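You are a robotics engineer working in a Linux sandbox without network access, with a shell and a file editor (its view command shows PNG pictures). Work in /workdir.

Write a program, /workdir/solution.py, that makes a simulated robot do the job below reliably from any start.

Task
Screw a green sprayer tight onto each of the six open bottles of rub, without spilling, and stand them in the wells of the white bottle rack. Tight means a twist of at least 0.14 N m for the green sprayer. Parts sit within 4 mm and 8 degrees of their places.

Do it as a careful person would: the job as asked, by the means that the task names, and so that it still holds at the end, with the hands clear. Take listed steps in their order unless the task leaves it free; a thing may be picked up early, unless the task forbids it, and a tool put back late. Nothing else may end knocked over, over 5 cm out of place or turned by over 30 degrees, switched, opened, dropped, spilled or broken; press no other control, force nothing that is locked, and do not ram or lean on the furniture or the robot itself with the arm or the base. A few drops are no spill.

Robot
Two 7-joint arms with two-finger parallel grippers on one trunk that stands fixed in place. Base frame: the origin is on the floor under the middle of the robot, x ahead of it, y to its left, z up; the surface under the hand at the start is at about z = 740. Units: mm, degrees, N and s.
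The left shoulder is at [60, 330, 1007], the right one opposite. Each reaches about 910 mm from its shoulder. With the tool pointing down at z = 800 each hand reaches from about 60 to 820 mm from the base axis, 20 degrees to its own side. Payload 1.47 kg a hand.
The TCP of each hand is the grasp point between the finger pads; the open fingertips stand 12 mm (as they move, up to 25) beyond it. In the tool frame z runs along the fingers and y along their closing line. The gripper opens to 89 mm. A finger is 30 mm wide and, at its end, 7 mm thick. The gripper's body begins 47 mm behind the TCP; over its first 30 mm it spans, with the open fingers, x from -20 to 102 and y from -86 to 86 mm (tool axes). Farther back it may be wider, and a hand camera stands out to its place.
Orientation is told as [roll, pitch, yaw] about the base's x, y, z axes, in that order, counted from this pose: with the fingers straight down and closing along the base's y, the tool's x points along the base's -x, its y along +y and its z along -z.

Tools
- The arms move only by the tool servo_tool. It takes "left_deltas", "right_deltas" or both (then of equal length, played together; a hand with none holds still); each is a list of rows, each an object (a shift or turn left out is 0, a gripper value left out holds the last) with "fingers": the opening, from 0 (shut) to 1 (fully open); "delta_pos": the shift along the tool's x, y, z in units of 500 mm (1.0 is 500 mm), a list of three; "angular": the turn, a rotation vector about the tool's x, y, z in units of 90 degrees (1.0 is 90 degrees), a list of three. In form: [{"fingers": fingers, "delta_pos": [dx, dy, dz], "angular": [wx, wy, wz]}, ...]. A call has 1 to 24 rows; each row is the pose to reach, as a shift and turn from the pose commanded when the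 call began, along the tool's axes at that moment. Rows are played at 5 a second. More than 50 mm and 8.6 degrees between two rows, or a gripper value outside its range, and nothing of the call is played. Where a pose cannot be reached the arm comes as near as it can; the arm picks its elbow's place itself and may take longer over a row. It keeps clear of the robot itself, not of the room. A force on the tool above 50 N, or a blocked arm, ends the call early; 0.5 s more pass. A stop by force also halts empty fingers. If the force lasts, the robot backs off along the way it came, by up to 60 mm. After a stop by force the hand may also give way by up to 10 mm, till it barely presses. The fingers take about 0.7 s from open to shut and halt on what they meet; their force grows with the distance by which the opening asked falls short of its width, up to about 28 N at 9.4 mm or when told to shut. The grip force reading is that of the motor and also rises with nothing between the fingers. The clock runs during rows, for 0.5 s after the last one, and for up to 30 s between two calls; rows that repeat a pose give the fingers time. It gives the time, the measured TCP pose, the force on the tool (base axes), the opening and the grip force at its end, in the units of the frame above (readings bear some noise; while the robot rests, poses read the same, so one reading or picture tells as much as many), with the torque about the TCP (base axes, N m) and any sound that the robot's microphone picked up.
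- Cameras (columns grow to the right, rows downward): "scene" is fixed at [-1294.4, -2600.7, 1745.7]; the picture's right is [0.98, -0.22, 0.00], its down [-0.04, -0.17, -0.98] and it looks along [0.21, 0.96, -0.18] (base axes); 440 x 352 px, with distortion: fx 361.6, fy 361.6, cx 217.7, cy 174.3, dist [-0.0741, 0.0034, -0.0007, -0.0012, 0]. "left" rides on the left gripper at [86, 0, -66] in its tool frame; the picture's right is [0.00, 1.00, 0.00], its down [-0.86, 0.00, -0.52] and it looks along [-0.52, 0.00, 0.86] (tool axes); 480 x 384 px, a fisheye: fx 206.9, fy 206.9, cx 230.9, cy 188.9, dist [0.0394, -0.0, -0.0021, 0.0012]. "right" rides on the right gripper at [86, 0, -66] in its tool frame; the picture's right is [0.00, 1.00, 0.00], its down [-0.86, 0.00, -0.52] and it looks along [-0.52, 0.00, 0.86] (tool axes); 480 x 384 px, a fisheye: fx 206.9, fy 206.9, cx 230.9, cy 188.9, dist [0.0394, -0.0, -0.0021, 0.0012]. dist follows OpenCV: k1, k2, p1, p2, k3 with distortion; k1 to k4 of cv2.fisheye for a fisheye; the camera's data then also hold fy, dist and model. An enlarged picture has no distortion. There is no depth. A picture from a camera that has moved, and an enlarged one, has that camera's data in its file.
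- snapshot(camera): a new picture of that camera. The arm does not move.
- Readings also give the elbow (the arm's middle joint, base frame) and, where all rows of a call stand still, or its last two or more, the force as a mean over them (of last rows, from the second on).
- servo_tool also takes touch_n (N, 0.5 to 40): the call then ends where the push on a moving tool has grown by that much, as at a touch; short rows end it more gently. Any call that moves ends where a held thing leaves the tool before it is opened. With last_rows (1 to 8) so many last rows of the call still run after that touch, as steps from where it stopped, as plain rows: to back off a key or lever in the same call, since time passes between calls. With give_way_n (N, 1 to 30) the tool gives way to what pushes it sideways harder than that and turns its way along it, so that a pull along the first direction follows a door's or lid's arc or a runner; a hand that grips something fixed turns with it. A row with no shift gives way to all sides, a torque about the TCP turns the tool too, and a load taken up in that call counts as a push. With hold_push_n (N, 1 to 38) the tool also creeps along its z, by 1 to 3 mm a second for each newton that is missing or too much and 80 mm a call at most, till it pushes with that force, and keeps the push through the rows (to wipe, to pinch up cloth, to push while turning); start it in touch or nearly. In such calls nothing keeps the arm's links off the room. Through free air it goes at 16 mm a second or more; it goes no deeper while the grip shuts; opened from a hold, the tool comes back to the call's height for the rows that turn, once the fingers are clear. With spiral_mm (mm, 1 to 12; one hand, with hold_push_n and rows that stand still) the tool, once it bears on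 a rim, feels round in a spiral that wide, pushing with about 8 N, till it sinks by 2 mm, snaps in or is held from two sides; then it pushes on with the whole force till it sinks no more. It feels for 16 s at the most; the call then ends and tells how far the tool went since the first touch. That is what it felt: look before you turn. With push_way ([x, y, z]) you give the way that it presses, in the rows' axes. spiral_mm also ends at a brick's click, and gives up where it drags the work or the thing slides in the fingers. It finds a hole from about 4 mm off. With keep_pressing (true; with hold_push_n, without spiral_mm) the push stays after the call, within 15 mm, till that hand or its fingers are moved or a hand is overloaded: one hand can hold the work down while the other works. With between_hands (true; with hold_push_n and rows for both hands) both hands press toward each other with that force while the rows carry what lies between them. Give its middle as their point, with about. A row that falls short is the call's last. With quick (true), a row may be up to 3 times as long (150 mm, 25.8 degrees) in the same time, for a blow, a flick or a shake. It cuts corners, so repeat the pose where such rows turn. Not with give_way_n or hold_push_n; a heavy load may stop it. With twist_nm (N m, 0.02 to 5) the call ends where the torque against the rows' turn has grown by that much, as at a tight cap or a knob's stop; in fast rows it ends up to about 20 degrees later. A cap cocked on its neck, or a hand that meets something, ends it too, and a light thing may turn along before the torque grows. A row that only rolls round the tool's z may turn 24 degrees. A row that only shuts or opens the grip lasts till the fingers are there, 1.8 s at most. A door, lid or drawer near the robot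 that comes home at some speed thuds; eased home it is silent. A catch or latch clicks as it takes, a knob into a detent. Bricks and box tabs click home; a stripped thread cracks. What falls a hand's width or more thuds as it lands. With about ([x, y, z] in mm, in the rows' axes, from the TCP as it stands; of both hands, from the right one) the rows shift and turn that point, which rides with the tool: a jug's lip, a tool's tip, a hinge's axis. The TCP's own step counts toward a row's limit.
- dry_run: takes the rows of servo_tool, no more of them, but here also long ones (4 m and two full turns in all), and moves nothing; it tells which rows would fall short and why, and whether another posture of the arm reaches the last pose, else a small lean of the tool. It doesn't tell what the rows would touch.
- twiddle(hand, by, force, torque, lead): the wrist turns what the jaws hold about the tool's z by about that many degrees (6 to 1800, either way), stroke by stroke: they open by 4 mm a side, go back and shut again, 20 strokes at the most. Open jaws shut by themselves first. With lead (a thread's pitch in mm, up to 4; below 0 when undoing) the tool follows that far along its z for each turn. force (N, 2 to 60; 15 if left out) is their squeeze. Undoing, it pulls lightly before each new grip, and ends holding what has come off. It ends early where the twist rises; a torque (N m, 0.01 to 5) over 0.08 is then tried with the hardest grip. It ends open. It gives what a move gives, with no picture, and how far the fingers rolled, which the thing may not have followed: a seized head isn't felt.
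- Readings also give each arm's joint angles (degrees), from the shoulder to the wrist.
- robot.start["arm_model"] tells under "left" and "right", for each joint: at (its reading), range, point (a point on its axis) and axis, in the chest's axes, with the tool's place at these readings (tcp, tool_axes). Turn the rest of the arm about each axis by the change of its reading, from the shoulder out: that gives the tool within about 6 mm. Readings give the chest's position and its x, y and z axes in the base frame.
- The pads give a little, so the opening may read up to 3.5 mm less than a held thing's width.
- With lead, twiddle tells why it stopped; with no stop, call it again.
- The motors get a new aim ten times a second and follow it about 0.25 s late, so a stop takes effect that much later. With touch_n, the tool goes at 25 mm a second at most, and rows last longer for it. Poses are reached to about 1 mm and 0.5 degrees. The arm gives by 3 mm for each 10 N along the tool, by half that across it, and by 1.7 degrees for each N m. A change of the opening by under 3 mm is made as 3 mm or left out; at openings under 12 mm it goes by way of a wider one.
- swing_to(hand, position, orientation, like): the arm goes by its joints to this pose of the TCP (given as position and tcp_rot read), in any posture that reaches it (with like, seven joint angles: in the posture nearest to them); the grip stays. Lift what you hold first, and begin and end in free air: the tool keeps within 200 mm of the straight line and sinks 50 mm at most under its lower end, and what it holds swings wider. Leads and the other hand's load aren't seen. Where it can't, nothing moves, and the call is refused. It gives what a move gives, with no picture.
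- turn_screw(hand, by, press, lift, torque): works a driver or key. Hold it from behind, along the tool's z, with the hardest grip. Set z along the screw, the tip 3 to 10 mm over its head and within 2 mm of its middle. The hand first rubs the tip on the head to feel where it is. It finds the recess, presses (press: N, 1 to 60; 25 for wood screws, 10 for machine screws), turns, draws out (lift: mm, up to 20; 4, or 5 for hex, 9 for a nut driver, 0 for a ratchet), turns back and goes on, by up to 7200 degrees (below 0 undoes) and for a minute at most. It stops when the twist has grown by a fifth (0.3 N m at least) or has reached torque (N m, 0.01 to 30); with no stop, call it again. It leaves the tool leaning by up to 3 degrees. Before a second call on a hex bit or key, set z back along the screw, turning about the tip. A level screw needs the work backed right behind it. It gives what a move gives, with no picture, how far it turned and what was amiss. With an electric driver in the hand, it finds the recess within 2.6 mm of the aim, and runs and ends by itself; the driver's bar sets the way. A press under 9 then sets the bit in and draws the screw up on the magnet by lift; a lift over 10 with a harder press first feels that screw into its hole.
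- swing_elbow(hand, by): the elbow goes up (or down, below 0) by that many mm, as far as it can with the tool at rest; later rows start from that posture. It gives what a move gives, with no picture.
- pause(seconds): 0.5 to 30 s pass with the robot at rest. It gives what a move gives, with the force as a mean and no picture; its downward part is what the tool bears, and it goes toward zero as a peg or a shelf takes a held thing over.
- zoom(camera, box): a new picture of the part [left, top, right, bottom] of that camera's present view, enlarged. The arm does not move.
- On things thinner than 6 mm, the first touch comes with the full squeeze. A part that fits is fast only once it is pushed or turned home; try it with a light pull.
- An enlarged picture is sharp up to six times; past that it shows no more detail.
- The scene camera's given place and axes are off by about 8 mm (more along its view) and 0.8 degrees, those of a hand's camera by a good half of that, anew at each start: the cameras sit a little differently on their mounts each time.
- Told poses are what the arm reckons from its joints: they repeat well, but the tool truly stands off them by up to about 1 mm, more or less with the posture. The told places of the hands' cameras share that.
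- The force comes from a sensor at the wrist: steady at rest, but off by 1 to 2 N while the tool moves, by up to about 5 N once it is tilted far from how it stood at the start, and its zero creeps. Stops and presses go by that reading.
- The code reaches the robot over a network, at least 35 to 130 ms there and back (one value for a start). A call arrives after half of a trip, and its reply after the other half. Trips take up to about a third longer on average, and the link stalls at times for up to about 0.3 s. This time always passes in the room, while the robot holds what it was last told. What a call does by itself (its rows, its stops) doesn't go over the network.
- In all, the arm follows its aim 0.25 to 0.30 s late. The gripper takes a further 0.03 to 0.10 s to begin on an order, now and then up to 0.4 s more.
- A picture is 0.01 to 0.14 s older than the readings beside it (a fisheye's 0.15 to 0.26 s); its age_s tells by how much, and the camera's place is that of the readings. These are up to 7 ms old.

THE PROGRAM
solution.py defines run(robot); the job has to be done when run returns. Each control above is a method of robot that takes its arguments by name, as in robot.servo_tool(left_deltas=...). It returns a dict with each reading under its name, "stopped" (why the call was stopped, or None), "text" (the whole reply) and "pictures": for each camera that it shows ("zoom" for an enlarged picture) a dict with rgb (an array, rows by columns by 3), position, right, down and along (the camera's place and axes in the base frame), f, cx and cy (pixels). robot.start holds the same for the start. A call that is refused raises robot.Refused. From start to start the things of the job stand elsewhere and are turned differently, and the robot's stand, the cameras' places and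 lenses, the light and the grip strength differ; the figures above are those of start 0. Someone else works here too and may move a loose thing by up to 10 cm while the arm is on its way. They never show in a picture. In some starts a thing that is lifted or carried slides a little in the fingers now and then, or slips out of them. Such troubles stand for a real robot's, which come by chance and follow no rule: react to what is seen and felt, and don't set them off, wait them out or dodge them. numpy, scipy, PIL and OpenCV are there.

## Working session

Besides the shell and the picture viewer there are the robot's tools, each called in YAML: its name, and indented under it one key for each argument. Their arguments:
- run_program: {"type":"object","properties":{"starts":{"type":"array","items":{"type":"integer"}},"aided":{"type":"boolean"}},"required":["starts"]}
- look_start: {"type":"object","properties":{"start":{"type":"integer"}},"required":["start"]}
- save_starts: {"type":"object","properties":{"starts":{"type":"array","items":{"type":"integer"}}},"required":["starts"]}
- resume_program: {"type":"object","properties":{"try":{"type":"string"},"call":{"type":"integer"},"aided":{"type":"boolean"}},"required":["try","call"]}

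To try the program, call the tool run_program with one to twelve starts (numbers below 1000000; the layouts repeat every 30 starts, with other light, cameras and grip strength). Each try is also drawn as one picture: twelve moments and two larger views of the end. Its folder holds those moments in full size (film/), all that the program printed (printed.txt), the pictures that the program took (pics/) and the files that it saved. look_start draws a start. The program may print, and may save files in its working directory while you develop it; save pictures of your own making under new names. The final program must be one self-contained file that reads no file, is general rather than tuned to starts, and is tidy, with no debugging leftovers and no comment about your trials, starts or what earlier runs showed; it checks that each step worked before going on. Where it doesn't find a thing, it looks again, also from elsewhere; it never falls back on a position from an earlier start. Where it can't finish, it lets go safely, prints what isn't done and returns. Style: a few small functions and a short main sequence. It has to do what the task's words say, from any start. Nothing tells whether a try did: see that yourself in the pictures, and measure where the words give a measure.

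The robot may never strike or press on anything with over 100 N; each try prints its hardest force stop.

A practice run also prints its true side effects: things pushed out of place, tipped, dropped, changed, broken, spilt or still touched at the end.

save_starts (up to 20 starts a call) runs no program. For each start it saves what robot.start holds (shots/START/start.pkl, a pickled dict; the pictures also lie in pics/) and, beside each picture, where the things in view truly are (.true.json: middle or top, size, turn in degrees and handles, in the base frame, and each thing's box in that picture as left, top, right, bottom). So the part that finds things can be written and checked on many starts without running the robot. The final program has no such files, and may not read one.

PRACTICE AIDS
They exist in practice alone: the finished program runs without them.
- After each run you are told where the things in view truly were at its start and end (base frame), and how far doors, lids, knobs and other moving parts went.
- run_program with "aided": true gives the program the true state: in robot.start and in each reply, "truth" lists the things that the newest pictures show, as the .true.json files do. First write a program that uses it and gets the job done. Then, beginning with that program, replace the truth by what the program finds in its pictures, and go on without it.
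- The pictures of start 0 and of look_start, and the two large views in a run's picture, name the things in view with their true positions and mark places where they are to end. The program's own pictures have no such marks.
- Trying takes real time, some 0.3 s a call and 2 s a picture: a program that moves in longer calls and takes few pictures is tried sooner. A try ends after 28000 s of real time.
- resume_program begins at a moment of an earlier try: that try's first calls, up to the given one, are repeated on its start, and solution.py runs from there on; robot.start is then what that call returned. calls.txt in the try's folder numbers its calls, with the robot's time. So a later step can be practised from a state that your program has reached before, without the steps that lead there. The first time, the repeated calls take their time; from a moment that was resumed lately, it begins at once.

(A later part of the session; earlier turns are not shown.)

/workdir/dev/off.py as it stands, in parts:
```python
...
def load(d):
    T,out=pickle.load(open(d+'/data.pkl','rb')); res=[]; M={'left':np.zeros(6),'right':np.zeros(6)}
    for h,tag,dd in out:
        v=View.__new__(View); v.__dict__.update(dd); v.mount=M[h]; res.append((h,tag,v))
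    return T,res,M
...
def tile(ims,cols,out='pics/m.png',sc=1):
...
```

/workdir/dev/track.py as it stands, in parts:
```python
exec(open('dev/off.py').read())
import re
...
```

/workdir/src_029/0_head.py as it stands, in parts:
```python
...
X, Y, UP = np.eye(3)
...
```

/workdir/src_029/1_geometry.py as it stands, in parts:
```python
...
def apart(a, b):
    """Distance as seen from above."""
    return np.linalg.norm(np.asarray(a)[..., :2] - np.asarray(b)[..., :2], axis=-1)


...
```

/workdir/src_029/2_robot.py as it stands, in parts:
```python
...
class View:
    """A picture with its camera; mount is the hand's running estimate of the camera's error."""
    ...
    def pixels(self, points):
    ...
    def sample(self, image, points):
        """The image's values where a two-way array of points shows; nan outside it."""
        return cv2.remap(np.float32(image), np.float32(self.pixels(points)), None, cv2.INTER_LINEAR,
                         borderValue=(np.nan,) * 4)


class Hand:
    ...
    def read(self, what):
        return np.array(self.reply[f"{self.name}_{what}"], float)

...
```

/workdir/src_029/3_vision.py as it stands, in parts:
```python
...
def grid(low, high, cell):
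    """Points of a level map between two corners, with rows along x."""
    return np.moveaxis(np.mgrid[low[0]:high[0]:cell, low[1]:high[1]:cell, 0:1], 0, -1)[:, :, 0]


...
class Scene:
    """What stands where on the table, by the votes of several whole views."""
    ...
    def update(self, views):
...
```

run_program:
  starts: [120,121,122,123,124,125,126,127,128,129,130,131]

```text
start 120: the program ran to its end; ended at 1553 s after 1016 calls; force stops 0; side effects: none; picture: runs/029_start120/film.png
truly, at the start (base frame, mm): white bottle rack middle [519.0, 9.0, 750.0], turned 179.0 degrees; open bottle of rub middle [336.0, -173.0, 771.0], turned -36.0 degrees; open bottle of rub middle [396.0, -166.0, 771.0], turned 11.0 degrees; open bottle of rub middle [455.0, -159.0, 771.0], turned 58.0 degrees; open bottle of rub middle [329.0, -116.0, 771.0], turned 105.0 degrees; open bottle of rub middle [389.0, -109.0, 771.0], turned 152.0 degrees; open bottle of rub middle [448.0, -102.0, 771.0], turned -161.0 degrees; green sprayer middle [361.0, 208.0, 752.0], turned -143.0 degrees; green sprayer middle [415.0, 66.0, 752.0], turned 146.0 degrees; green sprayer middle [366.0, 241.0, 752.0], turned -146.0 degrees; green sprayer middle [574.0, 218.0, 752.0], turned 92.0 degrees; green sprayer middle [332.0, 156.0, 752.0], turned -133.0 degrees; green sprayer middle [437.0, 168.0, 752.0], turned -62.0 degrees; pink sprayer holder middle [490.0, 255.0, 764.0], turned -99.0 degrees; small blue tray middle [392.0, -137.0, 747.0], turned -83.0 degrees; capping leaflet middle [748.0, 34.0, 873.0], turned -100.0 degrees
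truly, at the end (base frame, mm): white bottle rack middle [520.0, 9.0, 750.0], turned 179.0 degrees; open bottle of rub middle [468.0, -15.0, 773.0], turned -163.0 degrees; open bottle of rub middle [470.0, 37.0, 773.0], turned -110.0 degrees; open bottle of rub middle [520.0, -17.0, 773.0], turned -64.0 degrees; open bottle of rub middle [522.0, 36.0, 773.0], turned -31.0 degrees; open bottle of rub middle [572.0, -18.0, 773.0], turned 18.0 degrees; open bottle of rub middle [573.0, 34.0, 773.0], turned 74.0 degrees; green sprayer middle [572.0, -18.0, 787.0], turned -112.0 degrees; green sprayer middle [573.0, 34.0, 787.0], turned -91.0 degrees; green sprayer middle [522.0, 36.0, 787.0], turned -109.0 degrees; green sprayer middle [468.0, -15.0, 787.0], turned -115.0 degrees; green sprayer middle [520.0, -17.0, 787.0], turned -97.0 degrees; green sprayer middle [470.0, 37.0, 787.0], turned -96.0 degrees; pink sprayer holder middle [490.0, 255.0, 764.0], turned -99.0 degrees; drip pan middle [539.0, 535.0, 750.0], turned -90.0 degrees; small blue tray middle [393.0, -137.0, 747.0], turned -83.0 degrees
Done: six bottles stand in the rack with their sprayers tight.

start 121: the program ran to its end; ended at 1595 s after 1020 calls; force stops 0; side effects: none; picture: runs/029_start121/film.png
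truly, at the start (base frame, mm): white bottle rack middle [474.0, 54.0, 750.0], turned 1.0 degrees; open bottle of rub middle [533.0, -238.0, 771.0], turned -44.0 degrees; open bottle of rub middle [593.0, -239.0, 771.0], turned 3.0 degrees; open bottle of rub middle [653.0, -240.0, 771.0], turned 50.0 degrees; open bottle of rub middle [535.0, -180.0, 771.0], turned 97.0 degrees; open bottle of rub middle [595.0, -181.0, 771.0], turned 144.0 degrees; open bottle of rub middle [655.0, -182.0, 771.0], turned -169.0 degrees; green sprayer middle [752.0, 61.0, 752.0], turned 96.0 degrees; green sprayer middle [625.0, 7.0, 752.0], turned -100.0 degrees; green sprayer middle [534.0, 291.0, 752.0], turned -11.0 degrees; green sprayer middle [698.0, 65.0, 752.0], turned -59.0 degrees; green sprayer middle [525.0, 212.0, 752.0], turned -140.0 degrees; green sprayer middle [573.0, -66.0, 752.0], turned -135.0 degrees; small blue tray middle [594.0, -210.0, 747.0], turned -91.0 degrees; pink sprayer holder middle [655.0, 195.0, 764.0], turned -90.0 degrees
truly, at the end (base frame, mm): white bottle rack middle [474.0, 54.0, 750.0], turned 1.0 degrees; open bottle of rub middle [474.0, 80.0, 773.0], turned -167.0 degrees; open bottle of rub middle [422.0, 80.0, 773.0], turned -116.0 degrees; open bottle of rub middle [423.0, 27.0, 773.0], turned -71.0 degrees; open bottle of rub middle [526.0, 81.0, 773.0], turned -35.0 degrees; open bottle of rub middle [527.0, 29.0, 773.0], turned 16.0 degrees; open bottle of rub middle [475.0, 28.0, 773.0], turned 62.0 degrees; green sprayer middle [423.0, 27.0, 787.0], turned -167.0 degrees; green sprayer middle [474.0, 80.0, 787.0], turned -114.0 degrees; green sprayer middle [526.0, 81.0, 787.0], turned -120.0 degrees; green sprayer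 middle [527.0, 29.0, 787.0], turned -115.0 degrees; green sprayer middle [475.0, 28.0, 787.0], turned -113.0 degrees; green sprayer middle [422.0, 80.0, 787.0], turned 85.0 degrees; small blue tray middle [594.0, -210.0, 747.0], turned -91.0 degrees
Looking again, because the fingers missed the sprayer.
Looking again, because the left hand's swing_to was refused: it found no way there; nothing moved.
Done: six bottles stand in the rack with their sprayers tight.

start 122: the program ran to its end; ended at 1476 s after 965 calls; force stops 0; side effects: none; picture: runs/029_start122/film.png
truly, at the start (base frame, mm): white bottle rack middle [515.0, -28.0, 750.0], turned 17.0 degrees; open bottle of rub middle [466.0, -296.0, 771.0], turned -38.0 degrees; open bottle of rub middle [525.0, -291.0, 771.0], turned 9.0 degrees; open bottle of rub middle [585.0, -287.0, 771.0], turned 56.0 degrees; open bottle of rub middle [461.0, -239.0, 771.0], turned 103.0 degrees; open bottle of rub middle [521.0, -234.0, 771.0], turned 150.0 degrees; open bottle of rub middle [580.0, -229.0, 771.0], turned -163.0 degrees; green sprayer middle [563.0, 161.0, 752.0], turned -91.0 degrees; green sprayer middle [671.0, 271.0, 752.0], turned 130.0 degrees; green sprayer middle [532.0, 249.0, 752.0], turned -126.0 degrees; green sprayer middle [688.0, 24.0, 752.0], turned -65.0 degrees; green sprayer middle [493.0, 104.0, 752.0], turned -152.0 degrees; green sprayer middle [595.0, -176.0, 752.0], turned 86.0 degrees; small blue tray middle [523.0, -263.0, 747.0], turned -85.0 degrees; teal face cloth middle [808.0, -525.0, 765.0], its own corners [[911.0, -508.0, 747.0], [819.0, -592.0, 743.0], [841.0, -603.0, 744.0], [853.0, -446.0, 747.0]], 23% lying open; pink sprayer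 holder middle [651.0, 151.0, 764.0], turned -94.0 degrees
truly, at the end (base frame, mm): white bottle rack middle [516.0, -28.0, 750.0], turned 17.0 degrees; open bottle of rub middle [524.0, -53.0, 773.0], turned -143.0 degrees; open bottle of rub middle [459.0, -18.0, 773.0], turned -98.0 degrees; open bottle of rub middle [474.0, -67.0, 773.0], turned -49.0 degrees; open bottle of rub middle [558.0, 12.0, 773.0], turned -6.0 degrees; open bottle of rub middle [574.0, -38.0, 773.0], turned 36.0 degrees; open bottle of rub middle [508.0, -3.0, 773.0], turned 88.0 degrees; green sprayer middle [574.0, -38.0, 787.0], turned -96.0 degrees; green sprayer middle [474.0, -67.0, 787.0], turned -102.0 degrees; green sprayer middle [459.0, -18.0, 787.0], turned -83.0 degrees; green sprayer middle [508.0, -3.0, 787.0], turned 174.0 degrees; green sprayer middle [524.0, -53.0, 787.0], turned -110.0 degrees; green sprayer middle [558.0, 12.0, 787.0], turned -122.0 degrees; small blue tray middle [524.0, -262.0, 747.0], turned -85.0 degrees
Done: six bottles stand in the rack with their sprayers tight.

start 123: the program ran to its end; ended at 1440 s after 915 calls; force stops 0; side effects: none; picture: runs/029_start123/film.png
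truly, at the start (base frame, mm): white bottle rack middle [530.0, 43.0, 750.0], turned -89.0 degrees; open bottle of rub middle [441.0, -167.0, 771.0], turned -46.0 degrees; open bottle of rub middle [501.0, -170.0, 771.0], turned 1.0 degrees; open bottle of rub middle [561.0, -173.0, 771.0], turned 48.0 degrees; open bottle of rub middle [444.0, -109.0, 771.0], turned 95.0 degrees; open bottle of rub middle [504.0, -112.0, 771.0], turned 142.0 degrees; open bottle of rub middle [564.0, -115.0, 771.0], turned -171.0 degrees; green sprayer middle [472.0, 274.0, 752.0], turned 102.0 degrees; green sprayer middle [423.0, 139.0, 752.0], turned 163.0 degrees; green sprayer middle [434.0, 2.0, 752.0], turned 51.0 degrees; green sprayer middle [663.0, 329.0, 752.0], turned 74.0 degrees; green sprayer middle [564.0, 362.0, 752.0], turned -139.0 degrees; green sprayer middle [646.0, 48.0, 752.0], turned 31.0 degrees; small blue tray middle [502.0, -141.0, 747.0], turned -93.0 degrees; pink sprayer holder middle [555.0, 245.0, 764.0], turned -90.0 degrees; capping leaflet middle [784.0, 24.0, 873.0], turned -82.0 degrees
truly, at the end (base frame, mm): white bottle rack middle [530.0, 43.0, 750.0], turned -88.0 degrees; open bottle of rub middle [503.0, 94.0, 773.0], turned -169.0 degrees; open bottle of rub middle [503.0, 41.0, 773.0], turned -116.0 degrees; open bottle of rub middle [505.0, -11.0, 773.0], turned -70.0 degrees; open bottle of rub middle [554.0, 95.0, 773.0], turned -28.0 degrees; open bottle of rub middle [556.0, 44.0, 773.0], turned 14.0 degrees; open bottle of rub middle [557.0, -8.0, 773.0], turned 70.0 degrees; green sprayer middle [556.0, 44.0, 787.0], turned -49.0 degrees; green sprayer middle [503.0, 41.0, 787.0], turned -124.0 degrees; green sprayer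 middle [503.0, 94.0, 787.0], turned -122.0 degrees; green sprayer middle [557.0, -8.0, 787.0], turned -102.0 degrees; green sprayer middle [505.0, -11.0, 787.0], turned -125.0 degrees; green sprayer middle [554.0, 95.0, 787.0], turned -130.0 degrees; pink sprayer holder middle [555.0, 245.0, 764.0], turned -90.0 degrees; drip pan middle [589.0, 535.0, 750.0], turned -90.0 degrees; small blue tray middle [502.0, -140.0, 747.0], turned -93.0 degrees
Done: six bottles stand in the rack with their sprayers tight.

start 124: the program ran to its end; ended at 1449 s after 963 calls; force stops 0; side effects: none; picture: runs/029_start124/film.png
truly, at the start (base frame, mm): white bottle rack middle [517.0, 54.0, 750.0], turned -93.0 degrees; open bottle of rub middle [453.0, -173.0, 771.0], turned -42.0 degrees; open bottle of rub middle [513.0, -172.0, 771.0], turned 5.0 degrees; open bottle of rub middle [573.0, -171.0, 771.0], turned 52.0 degrees; open bottle of rub middle [452.0, -115.0, 771.0], turned 99.0 degrees; open bottle of rub middle [512.0, -114.0, 771.0], turned 146.0 degrees; open bottle of rub middle [572.0, -113.0, 771.0], turned -167.0 degrees; green sprayer middle [413.0, 230.0, 752.0], turned -23.0 degrees; green sprayer middle [384.0, 102.0, 752.0], turned 71.0 degrees; green sprayer middle [587.0, 63.0, 758.0], turned 6.0 degrees; green sprayer middle [457.0, 268.0, 752.0], turned 90.0 degrees; green sprayer middle [418.0, 267.0, 752.0], turned 145.0 degrees; green sprayer middle [377.0, 25.0, 752.0], turned 167.0 degrees; small blue tray middle [512.0, -143.0, 747.0], turned -89.0 degrees; pink sprayer holder middle [555.0, 245.0, 764.0], turned -90.0 degrees; teal face cloth middle [708.0, -425.0, 765.0], its own corners [[811.0, -408.0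, 747.0], [719.0, -491.0, 743.0], [741.0, -503.0, 744.0], [753.0, -346.0, 747.0]], 23% lying open
truly, at the end (base frame, mm): white bottle rack middle [517.0, 54.0, 750.0], turned -93.0 degrees; open bottle of rub middle [493.0, 108.0, 773.0], turned -165.0 degrees; open bottle of rub middle [491.0, 56.0, 773.0], turned -116.0 degrees; open bottle of rub middle [489.0, 3.0, 773.0], turned -65.0 degrees; open bottle of rub middle [545.0, 105.0, 773.0], turned -30.0 degrees; open bottle of rub middle [543.0, 52.0, 773.0], turned 16.0 degrees; open bottle of rub middle [540.0, 0.0, 773.0], turned 69.0 degrees; green sprayer middle [491.0, 56.0, 787.0], turned -120.0 degrees; green sprayer middle [543.0, 52.0, 787.0], turned -148.0 degrees; green sprayer middle [540.0, 0.0, 787.0], turned -147.0 degrees; green sprayer middle [545.0, 105.0, 787.0], turned -148.0 degrees; green sprayer middle [489.0, 3.0, 787.0], turned -124.0 degrees; green sprayer middle [493.0, 108.0, 787.0], turned -127.0 degrees; pink sprayer holder middle [555.0, 245.0, 764.0], turned -90.0 degrees; drip pan middle [589.0, 535.0, 750.0], turned -90.0 degrees; small blue tray middle [513.0, -142.0, 747.0], turned -89.0 degrees
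Done: six bottles stand in the rack with their sprayers tight.

start 125: the program ran to its end; ended at 1329 s after 915 calls; force stops 0; side effects: none; picture: runs/029_start125/film.png
truly, at the start (base frame, mm): white bottle rack middle [377.0, 107.0, 750.0], turned -179.0 degrees; open bottle of rub middle [447.0, -143.0, 771.0], turned -35.0 degrees; open bottle of rub middle [507.0, -135.0, 771.0], turned 12.0 degrees; open bottle of rub middle [566.0, -127.0, 771.0], turned 59.0 degrees; open bottle of rub middle [439.0, -86.0, 771.0], turned 106.0 degrees; open bottle of rub middle [499.0, -77.0, 771.0], turned 153.0 degrees; open bottle of rub middle [558.0, -69.0, 771.0], turned -160.0 degrees; green sprayer middle [639.0, 67.0, 752.0], turned -67.0 degrees; green sprayer middle [642.0, 419.0, 752.0], turned -153.0 degrees; green sprayer middle [410.0, 205.0, 752.0], turned -65.0 degrees; green sprayer middle [534.0, 14.0, 752.0], turned -172.0 degrees; green sprayer middle [513.0, 443.0, 752.0], turned -164.0 degrees; green sprayer middle [482.0, 279.0, 752.0], turned 41.0 degrees; small blue tray middle [503.0, -106.0, 747.0], turned -82.0 degrees; pink sprayer holder middle [568.0, 303.0, 764.0], turned -91.0 degrees
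truly, at the end (base frame, mm): white bottle rack middle [377.0, 107.0, 750.0], turned -179.0 degrees; open bottle of rub middle [377.0, 81.0, 773.0], turned -166.0 degrees; open bottle of rub middle [324.0, 132.0, 773.0], turned -123.0 degrees; open bottle of rub middle [325.0, 81.0, 773.0], turned -74.0 degrees; open bottle of rub middle [375.0, 134.0, 773.0], turned -34.0 degrees; open bottle of rub middle [429.0, 135.0, 773.0], turned 11.0 degrees; open bottle of rub middle [429.0, 83.0, 773.0], turned 64.0 degrees; green sprayer middle [429.0, 135.0, 787.0], turned -107.0 degrees; green sprayer middle [377.0, 81.0, 787.0], turned -133.0 degrees; green sprayer middle [325.0, 81.0, 787.0], turned -110.0 degrees; green sprayer middle [429.0, 83.0, 787.0], turned -143.0 degrees; pink sprayer holder middle [568.0, 303.0, 764.0], turned -91.0 degrees; drip pan middle [589.0, 585.0, 750.0], turned -90.0 degrees; small blue tray middle [503.0, -106.0, 747.0], turned -82.0 degrees
Done: six bottles stand in the rack with their sprayers tight.

start 126: the program ran to its end; ended at 1372 s after 926 calls; force stops 0; side effects: none; picture: runs/029_start126/film.png
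truly, at the start (base frame, mm): white bottle rack middle [394.0, 158.0, 750.0], turned -86.0 degrees; open bottle of rub middle [463.0, -149.0, 771.0], turned -39.0 degrees; open bottle of rub middle [523.0, -145.0, 771.0], turned 8.0 degrees; open bottle of rub middle [582.0, -140.0, 771.0], turned 55.0 degrees; open bottle of rub middle [459.0, -91.0, 771.0], turned 102.0 degrees; open bottle of rub middle [518.0, -87.0, 771.0], turned 149.0 degrees; open bottle of rub middle [578.0, -82.0, 771.0], turned -164.0 degrees; green sprayer middle [627.0, 54.0, 752.0], turned 122.0 degrees; green sprayer middle [358.0, 24.0, 752.0], turned -143.0 degrees; green sprayer middle [400.0, 6.0, 752.0], turned -95.0 degrees; green sprayer middle [445.0, 295.0, 752.0], turned 162.0 degrees; green sprayer middle [537.0, -21.0, 752.0], turned 18.0 degrees; green sprayer middle [483.0, 363.0, 752.0], turned 20.0 degrees; pink sprayer holder middle [555.0, 245.0, 764.0], turned -90.0 degrees; small blue tray middle [521.0, -116.0, 747.0], turned -86.0 degrees; capping leaflet middle [800.0, 106.0, 873.0], turned -99.0 degrees
truly, at the end (base frame, mm): white bottle rack middle [394.0, 158.0, 750.0], turned -86.0 degrees; open bottle of rub middle [368.0, 157.0, 773.0], turned -168.0 degrees; open bottle of rub middle [424.0, 109.0, 773.0], turned -120.0 degrees; open bottle of rub middle [372.0, 105.0, 773.0], turned -72.0 degrees; open bottle of rub middle [365.0, 209.0, 773.0], turned -37.0 degrees; open bottle of rub middle [417.0, 212.0, 773.0], turned 12.0 degrees; open bottle of rub middle [420.0, 160.0, 773.0], turned 61.0 degrees; green sprayer middle [420.0, 160.0, 787.0], turned -117.0 degrees; green sprayer middle [368.0, 157.0, 787.0], turned -108.0 degrees; green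 sprayer middle [365.0, 209.0, 787.0], turned -93.0 degrees; green sprayer middle [424.0, 109.0, 787.0], turned -130.0 degrees; green sprayer middle [417.0, 212.0, 787.0], turned -102.0 degrees; green sprayer middle [372.0, 105.0, 787.0], turned -125.0 degrees; pink sprayer holder middle [555.0, 245.0, 764.0], turned -90.0 degrees; drip pan middle [589.0, 535.0, 750.0], turned -90.0 degrees; small blue tray middle [521.0, -115.0, 747.0], turned -86.0 degrees
Done: six bottles stand in the rack with their sprayers tight.

start 127: the program ran to its end; ended at 1412 s after 914 calls; force stops 0; side effects: none; picture: runs/029_start127/film.png
truly, at the start (base frame, mm): white bottle rack middle [486.0, 11.0, 750.0], turned -86.0 degrees; open bottle of rub middle [397.0, -213.0, 771.0], turned -35.0 degrees; open bottle of rub middle [456.0, -205.0, 771.0], turned 12.0 degrees; open bottle of rub middle [515.0, -196.0, 771.0], turned 59.0 degrees; open bottle of rub middle [388.0, -156.0, 771.0], turned 106.0 degrees; open bottle of rub middle [447.0, -147.0, 771.0], turned 153.0 degrees; open bottle of rub middle [507.0, -139.0, 771.0], turned -160.0 degrees; green sprayer middle [387.0, 54.0, 752.0], turned 17.0 degrees; green sprayer middle [354.0, -33.0, 752.0], turned 146.0 degrees; green sprayer middle [608.0, 307.0, 752.0], turned -153.0 degrees; green sprayer middle [320.0, 62.0, 752.0], turned 169.0 degrees; green sprayer middle [375.0, 177.0, 752.0], turned -59.0 degrees; green sprayer middle [293.0, -78.0, 752.0], turned -147.0 degrees; pink sprayer holder middle [505.0, 195.0, 764.0], turned -90.0 degrees; capping leaflet middle [681.0, -15.0, 873.0], turned -91.0 degrees; small blue tray middle [452.0, -176.0, 747.0], turned -82.0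 degrees
truly, at the end (base frame, mm): white bottle rack middle [487.0, 11.0, 750.0], turned -86.0 degrees; open bottle of rub middle [461.0, 9.0, 773.0], turned -146.0 degrees; open bottle of rub middle [516.0, -39.0, 773.0], turned -103.0 degrees; open bottle of rub middle [464.0, -42.0, 773.0], turned -50.0 degrees; open bottle of rub middle [513.0, 14.0, 773.0], turned -15.0 degrees; open bottle of rub middle [510.0, 65.0, 773.0], turned 31.0 degrees; open bottle of rub middle [458.0, 62.0, 773.0], turned 80.0 degrees; green sprayer middle [516.0, -39.0, 787.0], turned 1.0 degrees; green sprayer middle [461.0, 9.0, 787.0], turned -115.0 degrees; green sprayer middle [510.0, 65.0, 787.0], turned -93.0 degrees; green sprayer middle [513.0, 14.0, 787.0], turned -95.0 degrees; green sprayer middle [458.0, 62.0, 787.0], turned -96.0 degrees; green sprayer middle [464.0, -42.0, 787.0], turned -95.0 degrees; drip pan middle [539.0, 485.0, 750.0], turned -90.0 degrees; pink sprayer holder middle [505.0, 195.0, 764.0], turned -90.0 degrees; small blue tray middle [453.0, -175.0, 747.0], turned -82.0 degrees
Done: six bottles stand in the rack with their sprayers tight.

start 128: the program ran to its end; ended at 1418 s after 916 calls; force stops 0; side effects: none; picture: runs/029_start128/film.png
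truly, at the start (base frame, mm): white bottle rack middle [351.0, 145.0, 750.0], turned -126.0 degrees; open bottle of rub middle [321.0, -233.0, 771.0], turned -22.0 degrees; open bottle of rub middle [377.0, -212.0, 771.0], turned 25.0 degrees; open bottle of rub middle [433.0, -191.0, 771.0], turned 72.0 degrees; open bottle of rub middle [300.0, -179.0, 771.0], turned 119.0 degrees; open bottle of rub middle [356.0, -158.0, 771.0], turned 166.0 degrees; open bottle of rub middle [412.0, -137.0, 771.0], turned -147.0 degrees; green sprayer middle [530.0, 53.0, 752.0], turned -173.0 degrees; green sprayer middle [432.0, 309.0, 752.0], turned 105.0 degrees; green sprayer middle [552.0, -27.0, 752.0], turned -126.0 degrees; green sprayer middle [466.0, 55.0, 752.0], turned -10.0 degrees; green sprayer middle [398.0, -11.0, 752.0], turned -69.0 degrees; green sprayer middle [586.0, -95.0, 752.0], turned 62.0 degrees; pink sprayer holder middle [505.0, 195.0, 764.0], turned -90.0 degrees; small blue tray middle [366.0, -185.0, 747.0], turned -69.0 degrees; capping leaflet middle [740.0, 90.0, 873.0], turned -92.0 degrees
truly, at the end (base frame, mm): white bottle rack middle [350.0, 143.0, 750.0], turned -126.0 degrees; open bottle of rub middle [339.0, 85.0, 773.0], turned -139.0 degrees; open bottle of rub middle [329.0, 159.0, 773.0], turned -50.0 degrees; open bottle of rub middle [370.0, 128.0, 773.0], turned -12.0 degrees; open bottle of rub middle [401.0, 170.0, 773.0], turned 33.0 degrees; open bottle of rub middle [360.0, 201.0, 773.0], turned 82.0 degrees; green sprayer middle [401.0, 170.0, 787.0], turned -113.0 degrees; green sprayer middle [339.0, 85.0, 787.0], turned -123.0 degrees; green sprayer middle [360.0, 201.0, 787.0], turned -102.0 degrees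; small blue tray middle [366.0, -184.0, 747.0], turned -70.0 degrees; drip pan middle [539.0, 485.0, 750.0], turned -90.0 degrees; pink sprayer holder middle [505.0, 195.0, 764.0], turned -90.0 degrees; teal face cloth middle [658.0, -475.0, 765.0], its own corners [[761.0, -458.0, 747.0], [669.0, -541.0, 743.0], [691.0, -553.0, 744.0], [704.0, -396.0, 747.0]], 23% lying open; steel ram middle [660.0, 435.0, 755.0], turned -90.0 degrees; perforated cylinder middle [660.0, 525.0, 770.0], turned -90.0 degrees; blue crossbeam middle [485.0, 700.0, 749.0], turned -90.0 degrees
Done: six bottles stand in the rack with their sprayers tight.

start 129: the program ran to its end; ended at 1509 s after 972 calls; force stops 0; side effects: none; picture: runs/029_start129/film.png
truly, at the start (base frame, mm): white bottle rack middle [585.0, 94.0, 750.0], turned -79.0 degrees; open bottle of rub middle [500.0, -137.0, 771.0], turned -35.0 degrees; open bottle of rub middle [560.0, -128.0, 771.0], turned 12.0 degrees; open bottle of rub middle [619.0, -120.0, 771.0], turned 59.0 degrees; open bottle of rub middle [492.0, -80.0, 771.0], turned 106.0 degrees; open bottle of rub middle [551.0, -71.0, 771.0], turned 153.0 degrees; open bottle of rub middle [611.0, -62.0, 771.0], turned -160.0 degrees; green sprayer middle [704.0, 409.0, 752.0], turned -165.0 degrees; green sprayer middle [459.0, 195.0, 752.0], turned 168.0 degrees; green sprayer middle [523.0, 418.0, 752.0], turned 137.0 degrees; green sprayer middle [558.0, 249.0, 752.0], turned -133.0 degrees; green sprayer middle [679.0, 130.0, 752.0], turned -153.0 degrees; green sprayer middle [405.0, 78.0, 752.0], turned 105.0 degrees; pink sprayer holder middle [618.0, 281.0, 764.0], turned -82.0 degrees; small blue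 tray middle [555.0, -100.0, 747.0], turned -82.0 degrees; capping leaflet middle [840.0, 124.0, 873.0], turned -96.0 degrees
truly, at the end (base frame, mm): white bottle rack middle [586.0, 93.0, 750.0], turned -79.0 degrees; open bottle of rub middle [551.0, 139.0, 773.0], turned -167.0 degrees; open bottle of rub middle [561.0, 88.0, 773.0], turned -120.0 degrees; open bottle of rub middle [570.0, 36.0, 773.0], turned -69.0 degrees; open bottle of rub middle [601.0, 148.0, 773.0], turned -29.0 degrees; open bottle of rub middle [612.0, 97.0, 773.0], turned 15.0 degrees; open bottle of rub middle [621.0, 46.0, 773.0], turned 68.0 degrees; green sprayer middle [612.0, 97.0, 787.0], turned -119.0 degrees; green sprayer middle [570.0, 36.0, 787.0], turned -130.0 degrees; green sprayer middle [561.0, 88.0, 787.0], turned -172.0 degrees; green sprayer middle [601.0, 148.0, 787.0], turned -131.0 degrees; green sprayer middle [551.0, 139.0, 787.0], turned -88.0 degrees; green sprayer middle [621.0, 46.0, 787.0], turned -131.0 degrees; pink sprayer holder middle [618.0, 281.0, 764.0], turned -82.0 degrees
Done: six bottles stand in the rack with their sprayers tight.

start 130: the program ran to its end; ended at 1408 s after 916 calls; force stops 0; side effects: none; picture: runs/029_start130/film.png
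truly, at the start (base frame, mm): white bottle rack middle [421.0, 142.0, 750.0], turned -21.0 degrees; open bottle of rub middle [401.0, -55.0, 771.0], turned -52.0 degrees; open bottle of rub middle [461.0, -64.0, 771.0], turned -5.0 degrees; open bottle of rub middle [520.0, -73.0, 771.0], turned 42.0 degrees; open bottle of rub middle [410.0, 3.0, 771.0], turned 89.0 degrees; open bottle of rub middle [470.0, -7.0, 771.0], turned 136.0 degrees; open bottle of rub middle [529.0, -16.0, 771.0], turned -177.0 degrees; green sprayer middle [456.0, 304.0, 752.0], turned 79.0 degrees; green sprayer middle [637.0, 126.0, 752.0], turned 1.0 degrees; green sprayer middle [574.0, 139.0, 752.0], turned 84.0 degrees; green sprayer middle [708.0, 472.0, 752.0], turned -63.0 degrees; green sprayer middle [538.0, 91.0, 752.0], turned 102.0 degrees; green sprayer middle [585.0, 480.0, 752.0], turned -131.0 degrees; pink sprayer holder middle [605.0, 345.0, 764.0], turned -90.0 degrees; small blue tray middle [465.0, -35.0, 747.0], turned -99.0 degrees; drip pan middle [639.0, 635.0, 750.0], turned -90.0 degrees
truly, at the end (base frame, mm): white bottle rack middle [421.0, 142.0, 750.0], turned -21.0 degrees; open bottle of rub middle [363.0, 137.0, 773.0], turned 165.0 degrees; open bottle of rub middle [460.0, 100.0, 773.0], turned -147.0 degrees; open bottle of rub middle [412.0, 118.0, 773.0], turned -96.0 degrees; open bottle of rub middle [381.0, 185.0, 773.0], turned -59.0 degrees; open bottle of rub middle [479.0, 149.0, 773.0], turned -14.0 degrees; open bottle of rub middle [430.0, 166.0, 773.0], turned 44.0 degrees; green sprayer middle [479.0, 149.0, 787.0], turned -129.0 degrees; green sprayer middle [363.0, 137.0, 787.0], turned -103.0 degrees; green sprayer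 middle [460.0, 100.0, 787.0], turned -117.0 degrees; green sprayer middle [430.0, 166.0, 787.0], turned -142.0 degrees; green sprayer middle [412.0, 118.0, 787.0], turned -141.0 degrees; pink sprayer holder middle [605.0, 345.0, 764.0], turned -90.0 degrees
Done: six bottles stand in the rack with their sprayers tight.

start 131: the program ran to its end; ended at 1697 s after 1063 calls; force stops 0; side effects: none; picture: runs/029_start131/film.png
truly, at the start (base frame, mm): white bottle rack middle [491.0, -12.0, 750.0], turned -98.0 degrees; open bottle of rub middle [360.0, -230.0, 771.0], turned -41.0 degrees; open bottle of rub middle [420.0, -227.0, 771.0], turned 6.0 degrees; open bottle of rub middle [480.0, -225.0, 771.0], turned 53.0 degrees; open bottle of rub middle [358.0, -172.0, 771.0], turned 100.0 degrees; open bottle of rub middle [418.0, -169.0, 771.0], turned 147.0 degrees; open bottle of rub middle [478.0, -167.0, 771.0], turned -166.0 degrees; green sprayer middle [623.0, 278.0, 752.0], turned 168.0 degrees; green sprayer middle [308.0, 0.0, 752.0], turned 98.0 degrees; green sprayer middle [319.0, 122.0, 752.0], turned -79.0 degrees; green sprayer middle [551.0, 172.0, 752.0], turned -174.0 degrees; green sprayer middle [371.0, -44.0, 752.0], turned -167.0 degrees; green sprayer middle [316.0, 35.0, 752.0], turned 148.0 degrees; pink sprayer holder middle [473.0, 188.0, 764.0], turned -87.0 degrees; small blue tray middle [419.0, -198.0, 747.0], turned -88.0 degrees; capping leaflet middle [686.0, 3.0, 873.0], turned -87.0 degrees
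truly, at the end (base frame, mm): white bottle rack middle [491.0, -12.0, 750.0], turned -98.0 degrees; open bottle of rub middle [459.0, -60.0, 773.0], turned -154.0 degrees; open bottle of rub middle [511.0, -67.0, 773.0], turned -108.0 degrees; open bottle of rub middle [466.0, -8.0, 773.0], turned -62.0 degrees; open bottle of rub middle [518.0, -15.0, 773.0], turned -20.0 degrees; open bottle of rub middle [525.0, 36.0, 773.0], turned 23.0 degrees; open bottle of rub middle [474.0, 44.0, 773.0], turned 75.0 degrees; green sprayer middle [466.0, -8.0, 787.0], turned -115.0 degrees; green sprayer middle [474.0, 44.0, 787.0], turned -122.0 degrees; green sprayer middle [525.0, 36.0, 787.0], turned -95.0 degrees; green sprayer middle [459.0, -60.0, 787.0], turned -74.0 degrees; green sprayer middle [511.0, -67.0, 787.0], turned -119.0 degrees; green sprayer middle [518.0, -15.0, 787.0], turned -110.0 degrees; pink sprayer holder middle [473.0, 188.0, 764.0], turned -87.0 degrees; small blue tray middle [420.0, -197.0, 747.0], turned -88.0 degrees; drip pan middle [539.0, 485.0, 750.0], turned -90.0 degrees
Looking again, because the fingers missed the sprayer.
Done: six bottles stand in the rack with their sprayers tight.
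```

```bash
cd /workdir; ls runs/029_start128 runs/029_start128/film; ls runs/029_start128/pics | tail -20
```

```text
runs/029_start128:
calls.txt
film
film.png
pics
printed.txt
solution.py

runs/029_start128/film:
00_0s.png
01_46s.png
02_104s.png
03_154s.png
04_244s.png
05_338s.png
06_519s.png
07_711s.png
08_876s.png
09_1028s.png
10_1267s.png
11_1418s.png
934_zoom.json
934_zoom.png
937_zoom.json
937_zoom.png
952_right.json
952_right.png
955_right.json
955_right.png
958_right.json
958_right.png
961_right.json
961_right.png
966_left.json
966_left.png
970_left.json
970_left.png
973_left.json
973_left.png
976_left.json
976_left.png
```

View /workdir/runs/029_start128/film.png

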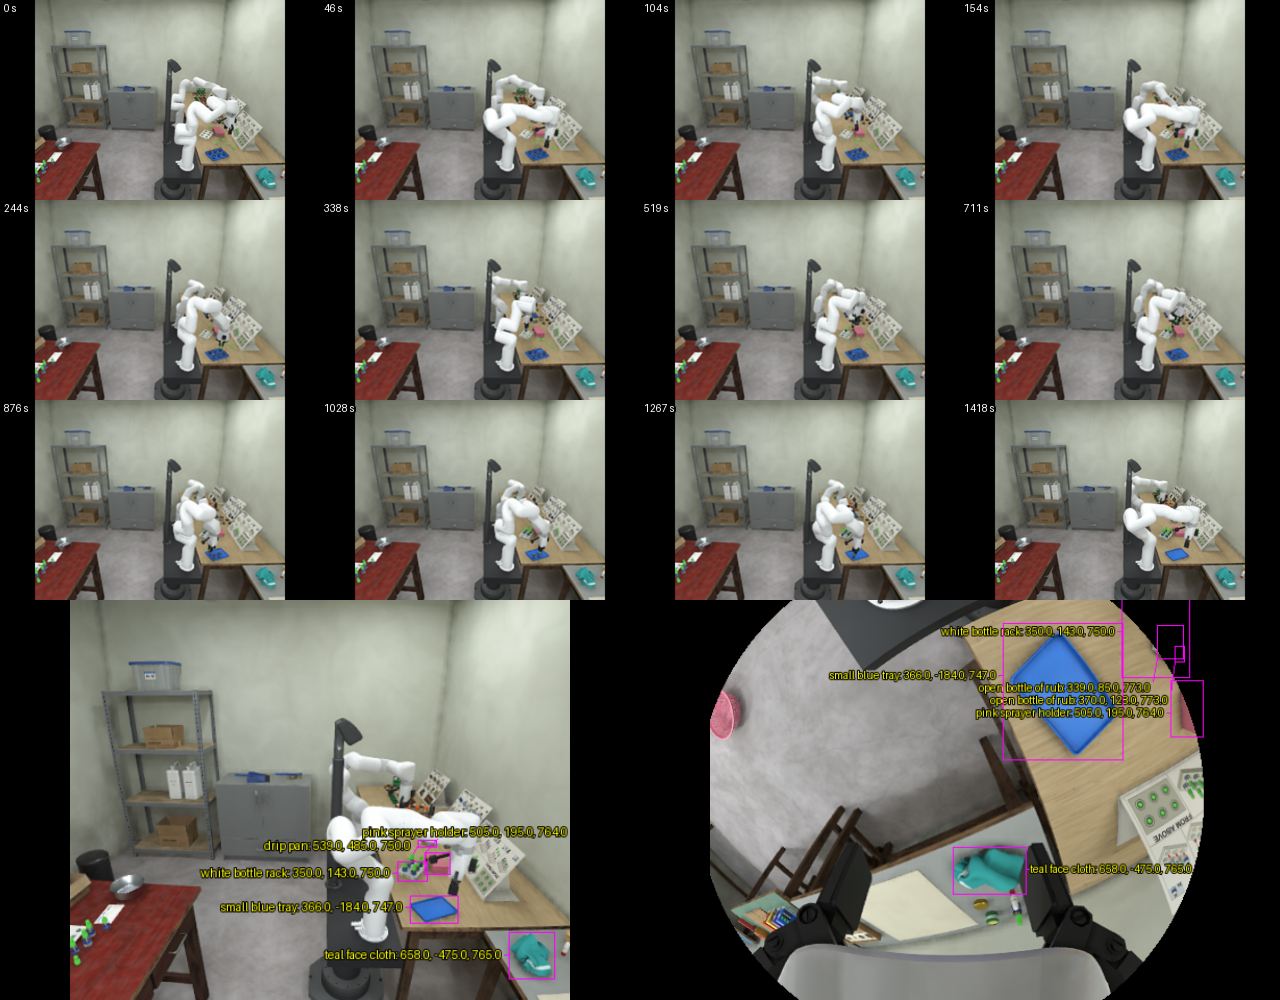

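```bash
cd /workdir; cat > dev/ends.py <<'EOF'
exec(open('dev/off.py').read())
import json,os,re
def pic(f):
    j=json.load(open(f[:-4]+'.json')); j['rgb']=cv2.imread(f)[...,::-1]
    return View(j,np.zeros(6))
ims=[]
for d in sorted(glob.glob('runs/%s_*'%sys.argv[1])):
    fs=sorted([f for f in glob.glob(d+'/pics/*.png') if re.search('_(left|right).png',f)],key=lambda f:int(os.path.basename(f).split('_')[0]))[-8:]
    vs=[pic(f) for f in fs]; sc=Scene()
    try: sc.update(vs)
    except Failed as e: print(d,e); continue
    v=min([v for v in vs if v.pixels(sc.rack)[1]<200],key=lambda v:abs(apart(v.place,sc.rack)-110))
    im=v.sample(v.rgb,grid(sc.rack-115,sc.rack+115,.7)[::-1,::-1]+775*UP); im=np.ascontiguousarray(np.nan_to_num(im).astype(np.uint8))
    cv2.putText(im,d[-3:],(4,18),0,.6,(255,0,0),2); ims.append(im)
    print(d,len(sc.free_wells),len(sc.bottles),len(sc.lying),[round(float(apart(sc.wells,p).min()),1) for p in sc.upright])
tile(ims,4)
EOF
cat runs/029_start128/pics/976_left.json; python3 dev/ends.py 029; cat runs/029_start121/printed.txt | head; head -5 runs/029_start121/calls.txt | cut -c1-300
```

```text
{"position": [659.9, 346.2, 1095.9], "right": [0.0, -1.0, -0.0015], "down": [-0.8551, -0.0007, 0.5185], "along": [-0.5185, 0.0012, -0.8551], "f": 206.9, "cx": 230.9, "cy": 188.9, "fy": 206.9, "dist": [0.0394, -0.0, -0.0021, 0.0012], "model": "fisheye", "age_s": 0.224}runs/029_start120 0 0 0 [3.5, 1.4, 0.6, 3.9, 3.0, 2.8]
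runs/029_start121 0 0 0 [2.8, 0.0, 2.8, 2.8, 6.3, 4.5]
runs/029_start122 0 0 0 [2.6, 2.7, 2.4, 2.1, 2.9, 3.7]
runs/029_start123 0 0 0 [2.8, 2.8, 5.7, 2.8, 2.0, 7.2]
runs/029_start124 0 0 0 [2.1, 2.8, 1.6, 0.6, 1.6, 1.0]
runs/029_start125 0 0 0 [2.8, 2.0, 6.3, 8.2, 8.2, 4.5]
runs/029_start126 0 0 0 [1.4, 1.0, 0.6, 1.8, 2.9, 0.9]
runs/029_start127 0 0 0 [2.6, 2.4, 4.6, 0.9, 2.9, 1.8]
runs/029_start128 0 0 0 [2.8, 1.6, 2.9, 3.7, 2.0, 3.6]
runs/029_start129 0 0 0 [2.2, 3.7, 5.1, 2.6, 2.7, 1.5]
runs/029_start130 0 0 0 [0.7, 3.0, 0.4, 1.9, 3.0, 3.2]
runs/029_start131 0 0 0 [1.9, 2.1, 2.8, 0.7, 2.6, 4.0]
Looking again, because the fingers missed the sprayer.
Looking again, because the left hand's swing_to was refused: it found no way there; nothing moved.
Done: six bottles stand in the rack with their sprayers tight.
1 1.2 s pause
2 1.2 s snapshot
3 2.4 s pause
4 2.5 s snapshot
5 3.4 s servo_tool
```

View /workdir/pics/m.png

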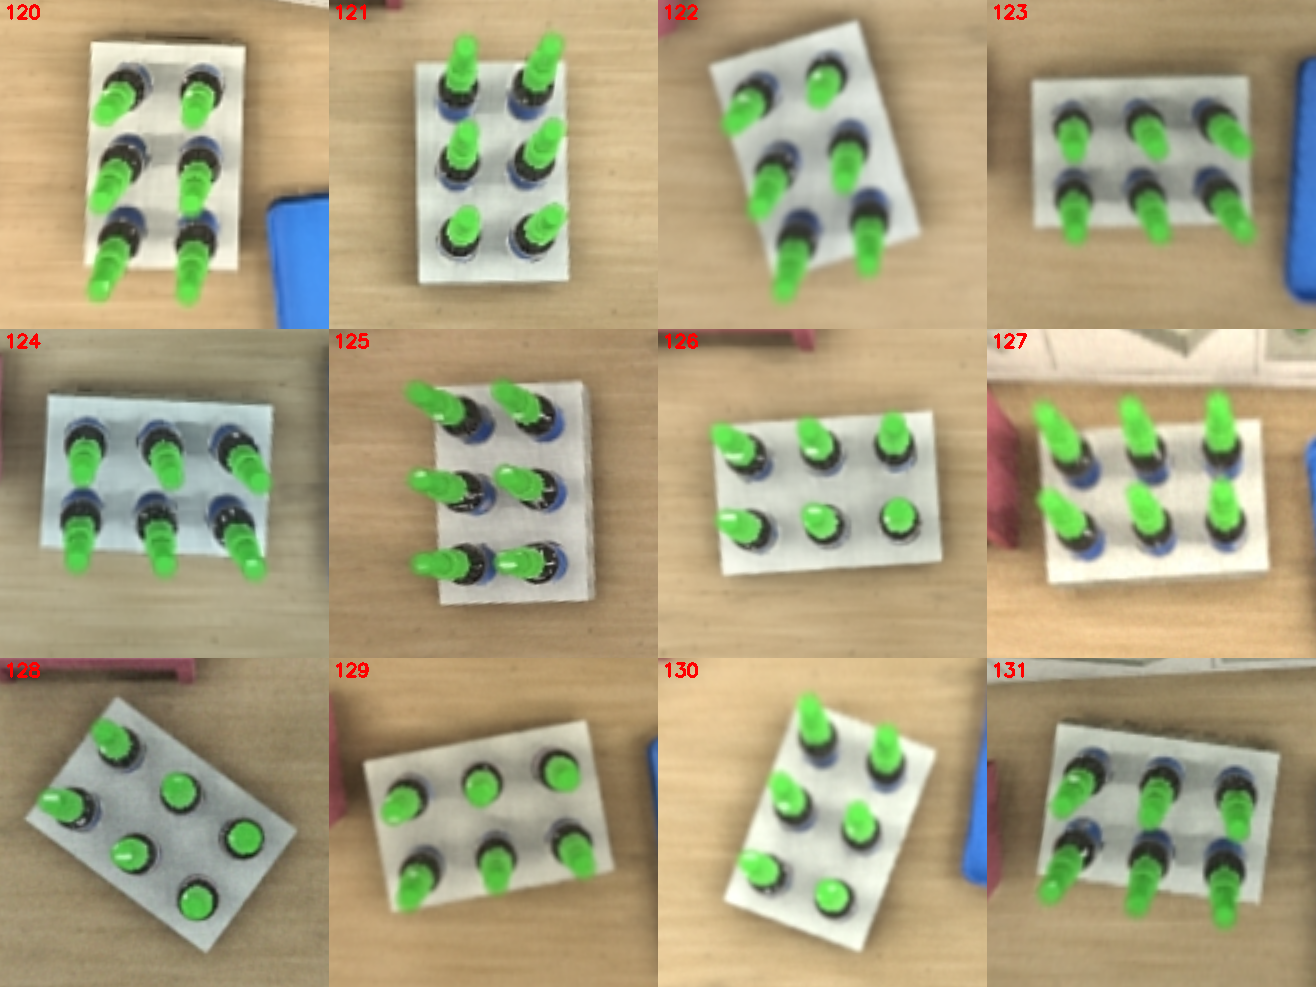

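```bash
cd /workdir; grep -vn "servo_tool$\|pause$\|zoom$\|swing_to$\|snapshot$" runs/029_start121/calls.txt | head; awk '{printf "%s%s ", $1, substr($4,1,2)} END {print ""}' runs/029_start121/calls.txt | tr ' ' '\n' | grep -n "sn$" | tr '\n' ' '; ls runs/029_start121/pics | grep png | sort -n | tr '\n' ' '
```

```text
2:2sn 4:4sn 12:12sn 15:15sn 18:18sn 21:21sn 26:26sn 29:29sn 32:32sn 35:35sn 643:643sn 646:646sn 649:649sn 652:652sn 657:657sn 660:660sn 663:663sn 666:666sn 832:832sn 835:835sn 838:838sn 841:841sn 846:846sn 849:849sn 852:852sn 855:855sn 995:995sn 998:998sn 1001:1001sn 1004:1004sn 1009:1009sn 1012:1012sn 1015:1015sn 1018:1018sn 000_left.png 000_right.png 000_scene.png 002_left.png 004_right.png 014_right.png 018_right.png 022_right.png 025_right.png 031_left.png 035_left.png 039_left.png 042_left.png 049_zoom.png 053_zoom.png 056_zoom.png 060_zoom.png 063_zoom.png 067_zoom.png 070_zoom.png 080_zoom.png 084_zoom.png 087_zoom.png 091_zoom.png 094_zoom.png 098_zoom.png 101_zoom.png 109_zoom.png 115_zoom.png 131_zoom.png 135_zoom.png 147_zoom.png 152_zoom.png 154_zoom.png 185_zoom.png 189_zoom.png 202_zoom.png 211_zoom.png 214_zoom.png 241_zoom.png 244_zoom.png 257_zoom.png 263_zoom.png 279_zoom.png 282_zoom.png 294_zoom.png 298_zoom.png 300_zoom.png 331_zoom.png 335_zoom.png 347_zoom.png 356_zoom.png 359_zoom.png 385_zoom.png 388_zoom.png 401_zoom.png 406_zoom.png 422_zoom.png 425_zoom.png 437_zoom.png 441_zoom.png 443_zoom.png 472_zoom.png 475_zoom.png 488_zoom.png 496_zoom.png 499_zoom.png 525_zoom.png 528_zoom.png 540_zoom.png 545_zoom.png 560_zoom.png 563_zoom.png 574_zoom.png 578_zoom.png 580_zoom.png 609_zoom.png 612_zoom.png 625_zoom.png 633_zoom.png 636_zoom.png 662_zoom.png 665_zoom.png 677_zoom.png 683_zoom.png 697_right.png 700_right.png 703_right.png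 706_right.png 711_left.png 714_left.png 718_left.png 721_left.png 726_zoom.png 731_zoom.png 746_zoom.png 749_zoom.png 761_zoom.png 765_zoom.png 767_zoom.png 799_zoom.png 802_zoom.png 814_zoom.png 822_zoom.png 825_zoom.png 851_zoom.png 854_zoom.png 866_zoom.png 871_zoom.png 892_right.png 895_right.png 898_right.png 901_right.png 906_left.png 910_left.png 913_left.png 916_left.png 920_zoom.png 925_zoom.png 939_zoom.png 942_zoom.png 954_zoom.png 958_zoom.png 960_zoom.png 988_zoom.png 991_zoom.png 1004_zoom.png 1012_zoom.png 1015_zoom.png 1040_zoom.png 1043_zoom.png 1059_right.png 1062_right.png 1065_right.png 1068_right.png 1073_left.png 1076_left.png 1079_left.png 1082_left.png 
```

```bash
cd /workdir; sed -n 620,642p runs/029_start121/calls.txt | tr '\n' ';'; echo; sed -n 805,831p runs/029_start121/calls.txt | tr '\n' ';'; python3 - <<'EOF'
exec(open('dev/off.py').read())
import json
ims=[]
for n in ('677_zoom','683_zoom','866_zoom','871_zoom','920_zoom','925_zoom'):
    f='runs/029_start121/pics/'+n; j=json.load(open(f+'.json')); print(n,j['position'],j['along'],j['right'])
    ims.append(cv2.imread(f+'.png')[...,::-1])
tile(ims,3,sc=.7)
EOF
```

```text
620 960.1 s swing_to;621 962.2 s swing_to;622 964.5 s swing_to;623 965.7 s pause;624 965.8 s zoom;625 969.0 s swing_to;626 970.8 s servo_tool;627 971.8 s servo_tool;628 973.0 s pause;629 973.1 s zoom;630 974.4 s servo_tool;631 977.2 s servo_tool;632 978.3 s servo_tool;633 980.1 s servo_tool;634 981.1 s servo_tool;635 982.6 s servo_tool;636 983.5 s swing_to;637 985.2 s servo_tool;638 987.3 s swing_to;639 988.9 s swing_to;640 990.2 s servo_tool;641 991.4 s swing_to;642 992.6 s pause;
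805 1244.5 s swing_to;806 1246.8 s swing_to;807 1248.0 s pause;808 1248.0 s zoom;809 1251.9 s swing_to;810 1253.6 s servo_tool;811 1254.6 s servo_tool;812 1255.8 s pause;813 1255.9 s zoom;814 1257.2 s servo_tool;815 1260.2 s servo_tool;816 1261.2 s servo_tool;817 1263.3 s servo_tool;818 1264.9 s servo_tool;819 1266.1 s servo_tool;820 1266.9 s swing_to;821 1270.6 s swing_to;822 1274.0 s swing_to;823 1280.4 s swing_to;824 1282.1 s servo_tool;825 1285.9 s servo_tool;826 1286.9 s servo_tool;827 1288.8 s servo_tool;828 1295.2 s swing_to;829 1296.4 s servo_tool;830 1298.5 s swing_to;831 1299.7 s pause;677_zoom [569.7, -80.8, 1041.2] [-0.4055, 0.3252, -0.8543] [-0.6254, -0.7803, -0.0002]
683_zoom [595.1, 17.2, 918.7] [-0.1372, -0.5002, -0.855] [0.9655, -0.2604, -0.0025]
866_zoom [763.0, 64.4, 1040.8] [-0.4843, 0.1792, -0.8564] [-0.353, -0.9356, 0.0039]
871_zoom [635.8, 53.7, 904.6] [0.6616, 0.0421, -0.7487] [-0.1854, 0.9766, -0.109]
920_zoom [451.9, 194.1, 1041.1] [-0.4908, 0.1683, -0.8549] [-0.3269, -0.9451, 0.0016]
925_zoom [353.4, 185.1, 918.9] [0.5124, 0.0477, -0.8574] [-0.0962, 0.9954, -0.0021]
```

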